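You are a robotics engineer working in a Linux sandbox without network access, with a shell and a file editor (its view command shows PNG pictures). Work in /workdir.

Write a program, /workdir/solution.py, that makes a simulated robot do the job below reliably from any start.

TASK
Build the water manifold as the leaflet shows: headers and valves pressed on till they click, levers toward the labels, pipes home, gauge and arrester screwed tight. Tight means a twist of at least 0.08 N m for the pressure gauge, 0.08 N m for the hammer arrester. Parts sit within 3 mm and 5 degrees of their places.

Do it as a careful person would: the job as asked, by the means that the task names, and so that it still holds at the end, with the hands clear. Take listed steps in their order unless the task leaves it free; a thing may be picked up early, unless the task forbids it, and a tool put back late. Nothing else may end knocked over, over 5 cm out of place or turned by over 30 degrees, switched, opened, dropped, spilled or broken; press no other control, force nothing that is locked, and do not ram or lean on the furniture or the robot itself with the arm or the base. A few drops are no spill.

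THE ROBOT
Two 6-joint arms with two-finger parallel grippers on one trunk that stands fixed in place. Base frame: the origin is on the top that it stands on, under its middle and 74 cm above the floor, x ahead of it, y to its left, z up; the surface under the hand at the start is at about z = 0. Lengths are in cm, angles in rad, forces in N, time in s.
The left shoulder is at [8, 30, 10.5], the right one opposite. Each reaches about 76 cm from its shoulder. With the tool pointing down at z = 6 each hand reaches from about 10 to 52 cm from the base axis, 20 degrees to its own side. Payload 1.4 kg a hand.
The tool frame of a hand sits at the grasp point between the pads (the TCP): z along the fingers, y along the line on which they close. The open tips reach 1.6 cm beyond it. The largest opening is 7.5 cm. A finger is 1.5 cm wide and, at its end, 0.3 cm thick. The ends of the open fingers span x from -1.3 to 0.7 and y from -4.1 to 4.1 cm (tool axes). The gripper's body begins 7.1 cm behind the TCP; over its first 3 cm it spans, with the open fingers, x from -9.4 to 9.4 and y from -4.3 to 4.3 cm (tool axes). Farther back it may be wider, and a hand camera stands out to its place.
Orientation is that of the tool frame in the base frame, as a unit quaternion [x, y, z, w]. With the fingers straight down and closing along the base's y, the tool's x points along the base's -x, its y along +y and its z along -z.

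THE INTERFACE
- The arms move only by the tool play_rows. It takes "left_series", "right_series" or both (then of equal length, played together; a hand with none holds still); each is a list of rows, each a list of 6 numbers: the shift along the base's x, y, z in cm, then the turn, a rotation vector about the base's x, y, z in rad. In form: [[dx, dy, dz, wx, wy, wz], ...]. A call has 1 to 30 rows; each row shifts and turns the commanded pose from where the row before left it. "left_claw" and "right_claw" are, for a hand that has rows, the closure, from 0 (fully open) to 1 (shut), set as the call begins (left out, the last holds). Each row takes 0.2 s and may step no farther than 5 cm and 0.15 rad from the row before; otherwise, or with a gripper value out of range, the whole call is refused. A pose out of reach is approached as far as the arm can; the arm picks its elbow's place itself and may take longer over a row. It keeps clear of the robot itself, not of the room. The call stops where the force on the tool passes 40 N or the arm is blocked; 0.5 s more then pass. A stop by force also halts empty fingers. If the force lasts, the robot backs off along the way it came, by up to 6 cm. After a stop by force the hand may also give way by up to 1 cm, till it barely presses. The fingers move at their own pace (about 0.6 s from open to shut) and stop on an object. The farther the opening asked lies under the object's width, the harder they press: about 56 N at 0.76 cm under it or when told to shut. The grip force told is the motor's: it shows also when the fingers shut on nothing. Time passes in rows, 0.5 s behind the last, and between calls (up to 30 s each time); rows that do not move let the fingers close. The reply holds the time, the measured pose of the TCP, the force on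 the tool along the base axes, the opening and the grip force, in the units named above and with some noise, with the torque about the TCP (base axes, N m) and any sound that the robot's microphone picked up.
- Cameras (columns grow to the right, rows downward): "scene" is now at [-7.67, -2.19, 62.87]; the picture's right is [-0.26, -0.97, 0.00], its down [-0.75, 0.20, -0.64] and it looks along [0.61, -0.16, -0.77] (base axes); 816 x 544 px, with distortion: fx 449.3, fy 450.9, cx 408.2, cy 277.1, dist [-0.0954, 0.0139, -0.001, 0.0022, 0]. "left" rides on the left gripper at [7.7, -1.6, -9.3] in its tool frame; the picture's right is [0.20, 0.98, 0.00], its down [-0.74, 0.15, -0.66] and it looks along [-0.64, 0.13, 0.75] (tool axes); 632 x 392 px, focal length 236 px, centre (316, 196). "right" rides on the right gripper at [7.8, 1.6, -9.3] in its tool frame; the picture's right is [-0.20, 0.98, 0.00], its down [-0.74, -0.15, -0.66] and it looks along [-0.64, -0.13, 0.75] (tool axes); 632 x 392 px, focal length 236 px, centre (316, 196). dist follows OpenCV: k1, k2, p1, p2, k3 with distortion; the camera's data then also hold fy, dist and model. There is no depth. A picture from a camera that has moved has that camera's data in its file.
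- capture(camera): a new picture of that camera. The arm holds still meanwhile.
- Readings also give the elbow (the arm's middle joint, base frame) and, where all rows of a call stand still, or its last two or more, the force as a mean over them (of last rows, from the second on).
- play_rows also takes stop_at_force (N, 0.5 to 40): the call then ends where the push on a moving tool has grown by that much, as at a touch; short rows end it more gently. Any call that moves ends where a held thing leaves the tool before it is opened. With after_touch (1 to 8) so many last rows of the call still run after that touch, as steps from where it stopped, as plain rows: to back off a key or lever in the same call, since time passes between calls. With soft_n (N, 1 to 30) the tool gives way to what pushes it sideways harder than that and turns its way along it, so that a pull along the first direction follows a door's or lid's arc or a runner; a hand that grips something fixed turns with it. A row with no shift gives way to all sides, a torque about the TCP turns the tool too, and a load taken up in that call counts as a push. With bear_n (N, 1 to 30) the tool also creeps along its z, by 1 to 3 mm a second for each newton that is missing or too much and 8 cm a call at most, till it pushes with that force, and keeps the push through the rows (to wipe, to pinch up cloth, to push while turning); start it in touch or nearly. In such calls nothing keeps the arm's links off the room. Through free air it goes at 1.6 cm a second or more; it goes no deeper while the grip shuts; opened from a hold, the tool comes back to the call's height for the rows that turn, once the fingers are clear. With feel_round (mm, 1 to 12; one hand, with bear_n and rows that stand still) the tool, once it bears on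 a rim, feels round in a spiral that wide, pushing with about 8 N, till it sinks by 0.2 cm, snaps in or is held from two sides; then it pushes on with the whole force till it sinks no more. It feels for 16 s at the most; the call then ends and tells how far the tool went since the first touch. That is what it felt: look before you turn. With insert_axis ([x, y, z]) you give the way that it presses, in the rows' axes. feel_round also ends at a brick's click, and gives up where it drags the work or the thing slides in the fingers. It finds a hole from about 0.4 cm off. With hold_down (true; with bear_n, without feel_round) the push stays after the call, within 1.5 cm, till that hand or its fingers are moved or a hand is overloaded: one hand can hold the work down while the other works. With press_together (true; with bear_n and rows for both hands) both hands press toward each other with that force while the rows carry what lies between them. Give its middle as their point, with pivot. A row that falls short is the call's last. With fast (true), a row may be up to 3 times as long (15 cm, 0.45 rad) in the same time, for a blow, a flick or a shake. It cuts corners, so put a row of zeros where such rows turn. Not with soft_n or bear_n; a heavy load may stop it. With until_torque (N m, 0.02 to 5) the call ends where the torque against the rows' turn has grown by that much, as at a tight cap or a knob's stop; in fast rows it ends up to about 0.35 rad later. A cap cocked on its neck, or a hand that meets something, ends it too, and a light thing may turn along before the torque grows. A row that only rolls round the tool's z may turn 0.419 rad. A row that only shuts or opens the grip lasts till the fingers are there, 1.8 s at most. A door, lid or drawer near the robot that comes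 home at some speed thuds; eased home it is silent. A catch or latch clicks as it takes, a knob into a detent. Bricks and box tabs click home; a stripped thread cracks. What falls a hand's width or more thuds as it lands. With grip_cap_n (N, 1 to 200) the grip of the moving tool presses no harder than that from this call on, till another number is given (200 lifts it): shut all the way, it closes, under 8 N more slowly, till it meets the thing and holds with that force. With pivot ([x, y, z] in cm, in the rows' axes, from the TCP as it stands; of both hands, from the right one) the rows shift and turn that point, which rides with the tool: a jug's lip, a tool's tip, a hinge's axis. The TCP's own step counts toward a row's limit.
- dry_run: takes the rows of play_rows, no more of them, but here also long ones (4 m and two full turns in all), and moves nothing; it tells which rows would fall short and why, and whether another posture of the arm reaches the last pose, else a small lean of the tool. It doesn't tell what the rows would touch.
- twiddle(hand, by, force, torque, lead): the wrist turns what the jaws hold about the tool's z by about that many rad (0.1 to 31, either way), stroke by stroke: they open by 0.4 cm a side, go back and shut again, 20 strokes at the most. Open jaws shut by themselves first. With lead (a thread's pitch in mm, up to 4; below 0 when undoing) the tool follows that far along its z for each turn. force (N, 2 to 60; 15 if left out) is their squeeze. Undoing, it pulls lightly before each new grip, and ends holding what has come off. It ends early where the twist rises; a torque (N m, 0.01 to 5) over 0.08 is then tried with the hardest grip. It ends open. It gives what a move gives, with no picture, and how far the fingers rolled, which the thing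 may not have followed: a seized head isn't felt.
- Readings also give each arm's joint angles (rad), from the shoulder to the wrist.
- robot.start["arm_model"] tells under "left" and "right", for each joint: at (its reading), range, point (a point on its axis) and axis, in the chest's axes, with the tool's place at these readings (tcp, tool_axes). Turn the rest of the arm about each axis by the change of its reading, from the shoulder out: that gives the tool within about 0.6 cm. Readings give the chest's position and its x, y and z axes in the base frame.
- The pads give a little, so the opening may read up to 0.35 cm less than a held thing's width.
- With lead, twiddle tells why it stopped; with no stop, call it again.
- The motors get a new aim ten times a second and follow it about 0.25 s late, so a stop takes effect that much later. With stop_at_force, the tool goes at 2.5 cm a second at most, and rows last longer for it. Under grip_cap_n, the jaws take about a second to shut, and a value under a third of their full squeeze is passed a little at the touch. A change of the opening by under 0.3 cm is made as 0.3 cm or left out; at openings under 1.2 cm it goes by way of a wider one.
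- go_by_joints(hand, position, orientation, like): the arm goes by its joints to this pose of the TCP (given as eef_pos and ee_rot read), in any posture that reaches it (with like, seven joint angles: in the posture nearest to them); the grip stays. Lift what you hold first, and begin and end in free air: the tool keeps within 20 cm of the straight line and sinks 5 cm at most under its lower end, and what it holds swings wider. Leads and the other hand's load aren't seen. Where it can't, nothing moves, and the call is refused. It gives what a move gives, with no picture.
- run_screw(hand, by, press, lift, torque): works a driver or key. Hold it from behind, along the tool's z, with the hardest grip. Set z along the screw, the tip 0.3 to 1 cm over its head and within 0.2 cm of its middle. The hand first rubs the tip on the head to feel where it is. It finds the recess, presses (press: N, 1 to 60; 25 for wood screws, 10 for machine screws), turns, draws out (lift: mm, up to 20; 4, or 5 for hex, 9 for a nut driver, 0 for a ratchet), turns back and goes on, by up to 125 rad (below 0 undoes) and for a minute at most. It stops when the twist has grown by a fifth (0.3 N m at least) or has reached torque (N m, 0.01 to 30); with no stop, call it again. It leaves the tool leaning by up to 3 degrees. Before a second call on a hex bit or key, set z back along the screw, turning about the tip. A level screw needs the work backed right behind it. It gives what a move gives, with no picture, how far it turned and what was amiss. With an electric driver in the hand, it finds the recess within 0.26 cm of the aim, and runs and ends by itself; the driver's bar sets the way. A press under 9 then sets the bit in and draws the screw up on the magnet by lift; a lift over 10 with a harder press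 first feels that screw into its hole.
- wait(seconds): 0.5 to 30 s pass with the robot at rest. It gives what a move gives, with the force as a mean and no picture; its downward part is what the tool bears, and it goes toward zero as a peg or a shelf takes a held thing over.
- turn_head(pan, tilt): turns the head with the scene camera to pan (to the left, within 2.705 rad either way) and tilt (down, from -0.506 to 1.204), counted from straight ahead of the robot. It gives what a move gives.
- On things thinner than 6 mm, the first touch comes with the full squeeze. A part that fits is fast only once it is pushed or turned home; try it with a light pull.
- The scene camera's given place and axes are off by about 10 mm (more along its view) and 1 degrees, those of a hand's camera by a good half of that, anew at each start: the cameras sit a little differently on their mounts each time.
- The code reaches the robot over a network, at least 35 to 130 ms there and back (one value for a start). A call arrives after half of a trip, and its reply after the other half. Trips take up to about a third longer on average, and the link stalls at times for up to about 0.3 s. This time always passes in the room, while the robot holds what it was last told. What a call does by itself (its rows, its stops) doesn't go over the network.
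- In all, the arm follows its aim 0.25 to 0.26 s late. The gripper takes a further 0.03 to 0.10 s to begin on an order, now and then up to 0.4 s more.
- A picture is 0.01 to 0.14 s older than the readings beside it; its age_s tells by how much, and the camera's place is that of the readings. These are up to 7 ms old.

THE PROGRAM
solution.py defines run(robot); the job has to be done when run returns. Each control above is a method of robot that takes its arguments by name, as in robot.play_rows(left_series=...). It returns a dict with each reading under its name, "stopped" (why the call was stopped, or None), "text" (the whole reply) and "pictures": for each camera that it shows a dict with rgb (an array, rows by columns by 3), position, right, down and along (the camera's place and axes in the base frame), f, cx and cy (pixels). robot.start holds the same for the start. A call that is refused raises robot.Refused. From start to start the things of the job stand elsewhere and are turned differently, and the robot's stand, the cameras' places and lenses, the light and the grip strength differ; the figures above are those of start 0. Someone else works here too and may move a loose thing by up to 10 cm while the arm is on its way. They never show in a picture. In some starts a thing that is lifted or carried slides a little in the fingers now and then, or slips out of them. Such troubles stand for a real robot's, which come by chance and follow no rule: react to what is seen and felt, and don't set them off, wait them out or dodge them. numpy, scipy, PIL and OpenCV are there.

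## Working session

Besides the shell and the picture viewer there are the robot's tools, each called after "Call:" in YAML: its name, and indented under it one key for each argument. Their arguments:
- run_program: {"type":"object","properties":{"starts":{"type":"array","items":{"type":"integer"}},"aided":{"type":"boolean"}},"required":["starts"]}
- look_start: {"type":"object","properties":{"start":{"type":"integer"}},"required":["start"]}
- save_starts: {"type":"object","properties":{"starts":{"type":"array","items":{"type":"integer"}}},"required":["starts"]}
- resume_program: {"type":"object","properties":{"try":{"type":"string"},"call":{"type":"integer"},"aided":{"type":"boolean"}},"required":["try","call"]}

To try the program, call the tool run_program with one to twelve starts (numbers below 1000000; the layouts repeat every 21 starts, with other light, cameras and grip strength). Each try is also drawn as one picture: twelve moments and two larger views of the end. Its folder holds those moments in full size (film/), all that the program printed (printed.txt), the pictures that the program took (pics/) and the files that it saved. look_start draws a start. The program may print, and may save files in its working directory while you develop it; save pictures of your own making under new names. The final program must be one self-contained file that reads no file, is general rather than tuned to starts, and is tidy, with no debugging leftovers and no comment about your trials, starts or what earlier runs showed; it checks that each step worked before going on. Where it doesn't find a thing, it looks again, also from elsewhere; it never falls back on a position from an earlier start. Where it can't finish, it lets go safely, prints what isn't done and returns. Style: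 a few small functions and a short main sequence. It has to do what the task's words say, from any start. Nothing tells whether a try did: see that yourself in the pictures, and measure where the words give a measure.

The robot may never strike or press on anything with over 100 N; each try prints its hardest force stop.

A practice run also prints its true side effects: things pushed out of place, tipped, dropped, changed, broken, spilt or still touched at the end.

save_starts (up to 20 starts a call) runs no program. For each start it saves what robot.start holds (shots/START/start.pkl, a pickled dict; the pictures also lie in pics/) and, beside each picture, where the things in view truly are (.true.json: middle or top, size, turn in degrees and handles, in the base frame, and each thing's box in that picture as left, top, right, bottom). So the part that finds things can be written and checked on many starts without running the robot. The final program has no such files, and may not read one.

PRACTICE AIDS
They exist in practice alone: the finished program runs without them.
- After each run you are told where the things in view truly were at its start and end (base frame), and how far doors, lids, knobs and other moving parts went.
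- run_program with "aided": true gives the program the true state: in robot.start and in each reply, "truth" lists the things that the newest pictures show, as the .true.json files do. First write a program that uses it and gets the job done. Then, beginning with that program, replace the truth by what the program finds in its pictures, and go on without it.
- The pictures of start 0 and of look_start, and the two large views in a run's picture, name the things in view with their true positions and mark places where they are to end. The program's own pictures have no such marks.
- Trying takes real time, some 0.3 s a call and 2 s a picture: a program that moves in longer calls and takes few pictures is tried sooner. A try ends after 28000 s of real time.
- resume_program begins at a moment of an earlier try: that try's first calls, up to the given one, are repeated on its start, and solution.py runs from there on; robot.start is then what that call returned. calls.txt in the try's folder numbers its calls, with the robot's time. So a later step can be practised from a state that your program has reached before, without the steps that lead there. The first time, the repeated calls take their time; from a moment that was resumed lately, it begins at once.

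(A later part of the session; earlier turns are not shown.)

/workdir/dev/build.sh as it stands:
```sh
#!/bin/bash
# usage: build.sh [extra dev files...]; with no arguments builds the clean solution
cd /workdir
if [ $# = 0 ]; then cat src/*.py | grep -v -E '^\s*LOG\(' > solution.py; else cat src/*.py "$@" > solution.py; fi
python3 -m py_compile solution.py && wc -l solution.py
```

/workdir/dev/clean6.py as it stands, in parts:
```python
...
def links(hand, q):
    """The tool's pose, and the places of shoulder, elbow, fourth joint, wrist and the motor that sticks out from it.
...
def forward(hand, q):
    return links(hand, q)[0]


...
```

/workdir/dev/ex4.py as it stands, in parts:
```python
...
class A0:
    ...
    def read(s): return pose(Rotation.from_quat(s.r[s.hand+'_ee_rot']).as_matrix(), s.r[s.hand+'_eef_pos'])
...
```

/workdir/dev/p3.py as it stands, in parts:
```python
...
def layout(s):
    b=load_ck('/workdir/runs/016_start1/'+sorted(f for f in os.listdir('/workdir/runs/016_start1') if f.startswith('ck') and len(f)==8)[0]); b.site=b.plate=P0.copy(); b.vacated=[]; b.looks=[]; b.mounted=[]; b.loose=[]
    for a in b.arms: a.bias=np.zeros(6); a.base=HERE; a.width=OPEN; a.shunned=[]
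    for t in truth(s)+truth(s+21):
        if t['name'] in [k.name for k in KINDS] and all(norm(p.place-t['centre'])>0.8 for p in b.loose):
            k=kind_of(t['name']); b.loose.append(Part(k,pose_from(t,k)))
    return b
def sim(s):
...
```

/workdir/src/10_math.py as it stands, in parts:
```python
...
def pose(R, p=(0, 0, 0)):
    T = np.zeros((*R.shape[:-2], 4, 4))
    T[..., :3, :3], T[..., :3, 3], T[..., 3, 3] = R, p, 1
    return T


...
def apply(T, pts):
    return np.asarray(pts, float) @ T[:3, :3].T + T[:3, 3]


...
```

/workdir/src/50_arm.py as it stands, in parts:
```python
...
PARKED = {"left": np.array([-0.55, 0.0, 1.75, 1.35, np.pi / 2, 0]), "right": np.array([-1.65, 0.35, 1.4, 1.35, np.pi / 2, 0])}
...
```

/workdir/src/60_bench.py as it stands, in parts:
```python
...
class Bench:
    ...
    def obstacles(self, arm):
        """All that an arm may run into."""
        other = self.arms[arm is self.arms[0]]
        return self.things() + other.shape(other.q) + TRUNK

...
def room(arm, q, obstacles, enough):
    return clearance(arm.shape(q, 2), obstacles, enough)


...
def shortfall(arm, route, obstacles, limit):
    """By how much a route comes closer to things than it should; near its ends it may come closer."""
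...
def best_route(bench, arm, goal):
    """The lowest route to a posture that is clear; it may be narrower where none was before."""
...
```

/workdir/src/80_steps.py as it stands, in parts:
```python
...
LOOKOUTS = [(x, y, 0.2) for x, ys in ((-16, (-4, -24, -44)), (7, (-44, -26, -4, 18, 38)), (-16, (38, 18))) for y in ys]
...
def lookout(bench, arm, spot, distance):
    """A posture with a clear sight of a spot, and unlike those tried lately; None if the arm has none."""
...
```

```bash
cd /workdir/dev; cat > p9.py <<'EOF'
exec(open('/workdir/dev/p3.py').read().split("def sim(s)")[0])
b=layout(4)
for a in b.arms:
    a.balk=lambda *x:0.0
for a in b.arms:
    a.told=forward(a.hand,PARKED[a.hand])
for a in b.arms:
    ob=b.obstacles(a)
    print(a.hand,'park room',room(a,PARKED[a.hand],ob,9), links(a.hand,PARKED[a.hand])[1], a.pose[:3,3])
    for spot in apply(b.site,LOOKOUTS):
        q=lookout(b,a,spot,17)
        if q is None: print(' ',spot.round(0),'none'); continue
        try:
            r=best_route(b,a,q); print(' ',spot.round(0),len(r), round(shortfall(a,[a.q]+r,ob,9),2))
        except Setback as e: print(' ',spot.round(0),e)
EOF
cd /workdir; dev/build.sh dev/hooks.py; cd dev; time python p9.py
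```

```text
2186 solution.py
left park room 5.125563621520996 (array([ 7.705, 31.045, 10.5  ]), array([ 7.705, 31.045, 36.9  ]), array([29.169, 44.205, 38.437]), array([29.431, 44.366, 31.043]), array([34.542, 47.499, 31.293])) [26.273 42.43  14.245]
  [ 20. -14.   2.] 1 0.0
  [ 20. -34.   2.] 1 0.0
  [ 20. -54.   2.] none
  [ 43. -54.   2.] none
  [ 43. -36.   2.] 3 0.0
  [ 43. -14.   2.] 1 0.0
  [43.  8.  2.] 1 0.0
  [43. 28.  2.] 1 0.0
  [20. 28.  2.] 1 0.0
  [20.  8.  2.] 1 0.0
right park room 9 (array([  5.842, -31.994,  10.5  ]), array([  5.126, -41.018,  35.299]), array([  3.133, -66.116,  36.836]), array([  3.109, -66.423,  29.443]), array([  2.635, -72.399,  29.692])) [  3.402 -62.73   12.644]
  [ 20. -14.   2.] 1 0.0
  [ 20. -34.   2.] 1 0.0
  [ 20. -54.   2.] 1 0.0
  [ 43. -54.   2.] 1 0.0
  [ 43. -36.   2.] 1 0.0
  [ 43. -14.   2.] 1 0.0
  [43.  8.  2.] 3 0.0
  [43. 28.  2.] 3 0.0
  [20. 28.  2.] 3 0.0
  [20.  8.  2.] 1 0.0
real	0m8.328s
user	0m7.845s
sys	0m0.130s
```

```bash
cd /workdir; dev/build.sh; cp -r src src_bak7; cp solution.py dev/clean7.py; grep -n "LOG\|print(\|open(\|pickle\|truth" solution.py; python -m pyflakes solution.py 2>&1 | head; cat src/10_math.py src/15_kin.py src/55_seats.py; awk '{ if (length($0)>130) print FILENAME": "FNR": "length($0) }' solution.py
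```

```text
2069 solution.py
1574:        print("The plate has been moved.")
1812:    print("The lever of a %s may be askew." % seat.kind.name)
2022:            print("Trying again:", setback)
2067:        print("Stopped:", trouble)
2069:    print("Not done: " + ", ".join(left) if left else "The manifold is built.")
python3.13: No module named pyflakes
"""Builds the kitchen water manifold. Lengths are in cm and angles in rad; poses are 4 x 4 matrices."""
import re
from contextlib import suppress
from copy import copy
from dataclasses import dataclass, replace
from functools import cached_property, lru_cache, reduce
from itertools import product
from types import SimpleNamespace

import cv2
import numpy as np
from scipy.linalg import hadamard
from scipy.optimize import least_squares
from scipy.spatial import ConvexHull
from scipy.spatial.transform import Rotation

# ---------------------------------------------------------------- poses

EX, EY, EZ = np.eye(3)
HERE = np.eye(4)
DEG = np.pi / 180
norm = np.linalg.norm


def unit(v):
    v = np.asarray(v, float)
    return v / (norm(v) + 1e-12)


def rot(v):
    a = norm(v) + 1e-12
    x, y, z = np.asarray(v) / a
    K = np.array([[0, -z, y], [z, 0, -x], [-y, x, 0]])
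    return np.eye(3) + np.sin(a) * K + (1 - np.cos(a)) * K @ K


def rotvec(R):
    return Rotation.from_matrix(R).as_rotvec()


def pose(R, p=(0, 0, 0)):
    T = np.zeros((*R.shape[:-2], 4, 4))
    T[..., :3, :3], T[..., :3, 3], T[..., 3, 3] = R, p, 1
    return T


def shift(p):
    return pose(np.eye(3), p)


def turn(v, about=(0, 0, 0)):
    R = rot(v)
    return pose(R, about - R @ about)


def inv(T):
    return pose(T[:3, :3].T, -T[:3, :3].T @ T[:3, 3])


def apply(T, pts):
    return np.asarray(pts, float) @ T[:3, :3].T + T[:3, 3]


def frame(p, z, x):
    """The pose at p with this z axis, and its x axis as near to x as can be."""
    z = unit(z)
    x = unit(x - z * np.dot(x, z))
    return pose(np.column_stack([x, np.cross(z, x), z]), p)


def step_between(A, B):
    return np.r_[B[:3, 3] - A[:3, 3], rotvec(B[:3, :3] @ A[:3, :3].T)]


def stepped(T, step):
    return pose(rot(step[3:]) @ T[:3, :3], T[:3, 3] + step[:3])


def angle(a, b):
    return np.arccos(np.clip(np.dot(unit(a), unit(b)), -1, 1))


# ---------------------------------------------------------------- kinematics

SIDE = {"left": -1.0, "right": 1.0}
Q_LOW = np.array([-2.583, -1.536, 0.035, -1.536, 0.035, -2.059])
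Q_HIGH = np.array([3.019, 2.059, 3.054, 1.536, 3.107, 2.059])
UPPER, FORE, FORE_BEND = 26.4, np.hypot(24.5, 6.0), np.arctan2(6.0, 24.5)
WRIST, DOWN = np.array([-4.4, 0, -16.63]), np.diag([-1.0, 1.0, -1.0])


def hinge(axis, a):
    K, a = np.cross(np.eye(3), axis), np.asarray(a)[..., None, None]
    return np.eye(3) + np.sin(a) * K + (1 - np.cos(a)) * (K @ K)


def links(hand, q):
    """The tool's pose, and the places of shoulder, elbow, fourth joint, wrist and the motor that sticks out from it.
    q may be an array of postures."""
    s, (q1, q2, q3, q4, q5, q6) = SIDE[hand], np.moveaxis(q, -1, 0)
    R1 = hinge(EZ, s * q1)
    shoulder = (6.0, -30 * s, 10.5) + 2 * R1[..., 0]
    elbow = shoulder + UPPER * (R1 @ hinge(EY, q2))[..., 2]
    fourth = elbow + FORE * (R1 @ hinge(EY, q2 + q3 - FORE_BEND))[..., 2]
    R4 = R1 @ hinge(EY, q2 + q3 + q4 - np.pi)
    wrist = fourth - 7.4 * R4[..., 2]
    R = R4 @ hinge(EX, s * (np.pi / 2 - q5)) @ hinge(EZ, -s * q6) @ DOWN
    return pose(R, wrist - R @ WRIST), (shoulder, elbow, fourth, wrist, wrist + 6 * R4[..., 0])


def forward(hand, q):
    return links(hand, q)[0]


def inverse(hand, T):
    """The joint angles for a tool pose, or for an array of them; a stretched arm where it is out of reach."""
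    s, R = SIDE[hand], T[..., :3, :3] @ DOWN
    x, y, z = np.moveaxis(T[..., :3, :3] @ WRIST + T[..., :3, 3] - (6.0, -30 * s, 10.5), -1, 0)
    yaw = np.arctan2(y, x)
    cos, sin = np.cos(yaw)[..., None], np.sin(yaw)[..., None]
    ahead, aside = cos * R[..., 0, :] + sin * R[..., 1, :], cos * R[..., 1, :] - sin * R[..., 0, :]
    pitch, lean = np.arctan2(ahead[..., 2], R[..., 2, 2]), np.arcsin(np.clip(aside[..., 2], -1, 1))
    u, v = np.hypot(x, y) - 2 + 7.4 * np.sin(pitch), z + 7.4 * np.cos(pitch)
    c = np.clip((u * u + v * v - UPPER ** 2 - FORE ** 2) / (2 * UPPER * FORE), -1, 1)
    bend = np.arccos(c)
    q2, q3 = np.arctan2(u, v) - np.arctan2(FORE * np.sin(bend), UPPER + FORE * c), bend + FORE_BEND
    roll = np.arctan2(aside[..., 0], aside[..., 1])
    return np.stack([s * yaw, q2, q3, pitch + np.pi - q2 - q3, np.pi / 2 + s * lean, -s * roll], -1)


def leeway(q):
    """How far postures are from the joints' limits and from a stretched elbow."""
    return np.minimum(np.minimum(q - Q_LOW, Q_HIGH - q).min(-1), q[..., 2] - FORE_BEND - 0.25)


# ---------------------------------------------------------------- the job, in the leaflet's order

NUT_SEAT, VALVE_SEAT, PIPE_SEAT = 3.3, 3.38, 8.05
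# How far above its seat each family meets the rim, and under which height it has entered for sure.
ENTRY = {"header": (2.6, 1.55), "gauge": (1.0, 0.7), "arrester": (1.05, 0.68), "valve": (2.25, 1.8), "pipe": (2.1, 1.35)}


def outlet(kind, row, number, height):
    return Part(kind, shift((row, FIRST_OUTLET - PITCH * number, height)))


STEPS = [[outlet(HOT, HOT_ROW, 0, 0), outlet(COLD, COLD_ROW, 0, 0)],
         [Part(ARRESTER, shift((HOT_ROW, FIRST_OUTLET + stud_at(2), NUT_SEAT))),
          Part(GAUGE, shift((COLD_ROW, FIRST_OUTLET + stud_at(4), NUT_SEAT)))],
         [outlet(RED_VALVE, HOT_ROW, k, VALVE_SEAT) for k in range(2)],
         [outlet(BLUE_VALVE, COLD_ROW, k, VALVE_SEAT) for k in range(4)],
         [*(outlet(RED_PIPE, HOT_ROW, k, PIPE_SEAT) for k in range(2)),
          *(outlet(BLUE_PIPE, COLD_ROW, k, PIPE_SEAT) for k in range(3)), outlet(WHITE_PIPE, COLD_ROW, 3, PIPE_SEAT)]]
SEATS = [seat for step in STEPS for seat in step]


solution.py: 679: 133
solution.py: 1289: 131
solution.py: 1509: 140
solution.py: 1668: 131
```

```bash
cd /workdir; cat src/45_find.py
```

```text
# ---------------------------------------------------------------- finding parts

@dataclass(eq=False)
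class Part:
    kind: Kind
    T: np.ndarray
    match: float = 1.0
    sure: bool = False  # seen clearly and from close by

    @property
    def place(self):
        return apply(self.T, self.kind.body.mid)


@lru_cache(None)
def core_points(kind):
    """Points along the middle of each solid, with their hues."""
    pts, hues = [], []
    for colour, corners in (solid for solid in kind.body.solids if solid[0] != HOLE):
        lo, hi = corners.min(0), corners.max(0)
        half = np.maximum((hi - lo) / 2 - max(0.5, (hi - lo).min() / 2), 0)
        axes = [np.linspace(-h, h, 1 + min(int(1.5 * h), 4)) if h > 0.7 else [0] for h in half]
        pts += [(lo + hi) / 2 + p for p in product(*axes)]
        hues += [min(colour, GREY)] * (len(pts) - len(hues))
    return np.array(pts), np.array(hues)


@lru_cache(None)
def stencil(kind, rest):
    """For a way of resting: the pose about an anchor of the key colour, the anchor's height, and marks
    (point, hue, weight) that tell where a hue should show and, by weights below zero, where it shouldn't."""
    pts, hues = core_points(kind)
    T = shift(-apply(kind.rests[rest], pts[hues == kind.key].mean(0))) @ kind.rests[rest]
    verts = apply(T, kind.body.verts)
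    weights = 1 / np.sqrt(np.bincount(hues)[hues])
    a = np.arange(0, 2 * np.pi, np.pi / 6)
    ways = np.c_[np.cos(a), np.sin(a), 0 * a]
    level = verts[np.argmax(verts @ ways.T, 0)] * (1, 1, 0) + 0.9 * ways
    main = np.bincount(hues).argmax()
    marks = np.r_[apply(T, pts), level], np.r_[hues, [main] * 12], np.r_[weights / weights.sum(), [-0.06] * 12]
    return T, -verts[:, 2].min(), marks


def guesses(view, kind, seeds, ground, count):
    """Rough poses of a kind whose marks agree with the picture, anchored at the seed pixels; the best first."""
    maps = np.stack([cv2.GaussianBlur(np.float32(view.hue == hue), (0, 0), 1.2) for hue in range(GREY + 1)], -1)
    found = []
    for rest, R in enumerate(kind.rests):
        T, height, (marks, hues, weights) = stencil(kind, rest)
        spots = view.on_level(seeds, BOARD_TOP + height)
        spots = view.on_level(seeds, ground(spots) + height)
        spots = spots[np.unique((spots / 0.5).round(), axis=0, return_index=True)[1]]
        steps = 1 if kind.round and abs(R[2, 2]) > 0.9 else max(24, int(3 * norm(kind.body.hi - kind.body.lo)))
        turns = [turn(EZ * 2 * np.pi * k / steps) for k in range(steps)]
        score = np.zeros((steps, len(spots)))
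        for k, Z in enumerate(turns):
            uv = np.clip(view.project(spots[:, None] + apply(Z, marks)) + 0.5, 0, view.size - 1).astype(int)
            score[k] = maps[uv[..., 1], uv[..., 0], hues] @ weights
        for _ in range(count if len(spots) else 0):
            k, i = np.unravel_index(score.argmax(), score.shape)
            if score[k, i] < 0.25:
                break
            found.append((score[k, i], shift(spots[i]) @ turns[k] @ T))
            alike = abs((np.arange(steps) - k + steps // 2) % steps - steps // 2) <= steps // 6
            score[np.ix_(alike, norm(spots - spots[i], axis=1) < 2.2)] = 0
    return found


def colour_match(view, part, others):
    """The pixels within a part's outline; how well their hues agree with it, all colours counting alike; and how
    many more of them agree with it than with what lies behind."""
    uv = view.project(part.kind.body.verts, part.T)
    lo, hi = np.maximum(uv.min(0), 0), np.minimum(uv.max(0), view.size - 1)
    step = max(1.0, np.sqrt(np.prod(np.maximum(hi - lo, 0)) / 2500))
    uv = np.mgrid[lo[0]:hi[0]:step, lo[1]:hi[1]:step].reshape(2, -1).T
    far, _, colour = view.cast([(part.kind.body, part.T)], uv)
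    uv, far, colour = (a[colour < HOLE] for a in (uv, far, colour))
    behind, _, backdrop = view.cast(others, uv)
    uv, colour, backdrop = (a[far < behind + 0.3] for a in (uv, colour, np.where(backdrop == ANY, WOOD, backdrop)))
    if len(uv) < 10:
        return SimpleNamespace(uv=uv, agreement=0.0, unseen=True, gain=0.0)
    hue, want = view.sample(view.hue, uv), np.minimum(colour, GREY)
    lit = np.clip(view.sample(view.shade, uv)[:, 0] / (SHADES[colour, 0] * 0.5 + 1e-6), 0, 1)
    right = np.select([hue == want, (want <= COPPER) & (view.sample(view.glint, uv) > 0.5),
                       (want + hue == COPPER + RED) & (hue * want > 0), (want == GREY) & (hue == WOOD)],
                      [np.where(colour >= WHITE, lit, 1), 1, 0.6, 0.4])
    weights = 1 / np.sqrt(np.bincount(colour)[colour])
    unseen = any(np.sum((want == mark) & (hue == mark)) < 4 for mark in (RED, BLUE) if mark in part.kind.body.colour)
    return SimpleNamespace(uv=uv, agreement=right @ weights / weights.sum() * (0.8 if unseen else 1), unseen=unseen,
                           gain=(right - (hue == np.minimum(backdrop, GREY))).sum() * step ** 2)


def overlap(a, b):
    """Whether two parts would take up the same room."""
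    return any((p.kind.body.gap(apply(inv(p.T) @ q.T, core_points(q.kind)[0]), 1.0) < 0.05).any()
               for p, q in ((a, b), (b, a)))


def twins(a, b):
    """Whether two sightings are of the same part."""
    return a.kind.family == b.kind.family and norm(a.place - b.place) < 2


def alike(a, b):
    corners = box(*np.c_[a.kind.body.lo, a.kind.body.hi]) * (EZ if a.kind.round else 1)
    return a.kind is b.kind and norm(apply(a.T, corners) - apply(b.T, corners), axis=1).max() < 1.0


def suspects(view, kinds, others, ground, region, count=8):
    """Rough guesses at parts of these kinds within region (a test for points), the likeliest first."""
    uv, rough = view.grid(2), []
    uv = uv[region(view.on_level(uv, 3.0))]
    for key in sorted({kind.key for kind in kinds}):
        seeds = uv[view.sample(cv2.erode(np.uint8(view.hue == key), np.ones((2, 2))), uv) > 0]
        seeds = seeds[np.unique((view.on_level(seeds, 3.0) / 0.4).round(), axis=0, return_index=True)[1]]
        seeds = seeds[np.isin(view.cast(others, seeds)[2], (WOOD, ANY) + (GREY,) * (key != GREY))]
        rough += [Part(kind, T, score) for kind in kinds if kind.key == key and len(seeds)
                  for score, T in guesses(view, kind, seeds, ground, count)]
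    return sorted(rough, key=lambda part: -part.match)


def lookalikes(part):
    """What a part is easily taken for: itself rolled over, a valve end for end or of the other colour."""
    if part.kind.family == "header":
        poses = [part.T @ turn(k * 90 * DEG * EY, 1.6 * EZ) for k in (1, 2, 3)]
        return [Part(part.kind, T) for T in poses if T[2, 2] > -0.5]
    if part.kind.family == "valve":
        flipped = part.T @ turn(np.pi * EX, part.kind.body.mid)
        return [Part(kind, T) for kind in (BLUE_VALVE, RED_VALVE) for T in (part.T, flipped)] + [
            Part(part.kind, part.T @ turn(roll * DEG * EZ)) for roll in (-40, 40)]
    return []


def weigh(view, rough, others, known=()):
    """Fits guessed parts to a picture's edges, and weighs the evidence for each."""
    found = list(known)
    for guess in rough:
        body, scale = guess.kind.body, view.focal[0] / norm(guess.place - view.T[:3, 3])
        size = norm(body.hi - body.lo)
        near = [(other, T) for other, T in others if hides(view, other, T, guess.place, size / 2 + 2)]
        if any(alike(guess, f.part) for f in found) or colour_match(view, guess, near).agreement < 0.3:
            continue
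        reaches = [r for r in (18, 11) if r < scale * size / 15] + [7, 4, 3, 2, 2]
        seen = fit(view, body, guess.T, near, (1.5, 1.5, 0.4, 1.5 / size, 1.5 / size, 0.4), reaches)
        if seen.count > max(10, 0.4 * len(view.outline(body, seen.T, []).uv)):
            colours = colour_match(view, Part(guess.kind, seen.T), near)
            match = seen.match * colours.agreement
            part = Part(guess.kind, seen.T, match, match > 0.45 and scale > 8 and not colours.unseen)
            found.append(SimpleNamespace(part=part, uv=colours.uv, evidence=colours.gain * np.sqrt(match) * (1 + 0.05 * guess.sure)))
    return found


def winners(view, found):
    """Of parts that would explain the same pixels or take the same room, the one with the most evidence."""
    kept = []
    for f in sorted(found, key=lambda f: -f.evidence):
        taken = np.isfinite(view.cast([(p.kind.body, p.T) for p in kept], f.uv)[0])
        if f.part.match > 0.3 and taken.mean() < 0.4 and not any(overlap(f.part, other) for other in kept):
            kept.append(f.part)
    return kept


def recognise(view, rough, others):
    """Which of these guessed parts, or of their lookalikes, a picture shows."""
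    found = weigh(view, rough, others)
    return winners(view, weigh(view, [p for part in winners(view, found) for p in lookalikes(part)], others, found))


def hides(view, body, T, point, radius):
    """Whether a body may show in a picture within radius of a point."""
    eye, middle = view.T[:3, 3], apply(T, body.mid)
    spans = [np.arcsin(min(1.0, r / norm(p - eye))) for p, r in ((point, radius), (middle, norm(body.hi - body.mid)))]
    return max(spans) > 1.5 or angle(point - eye, middle - eye) < sum(spans)
```

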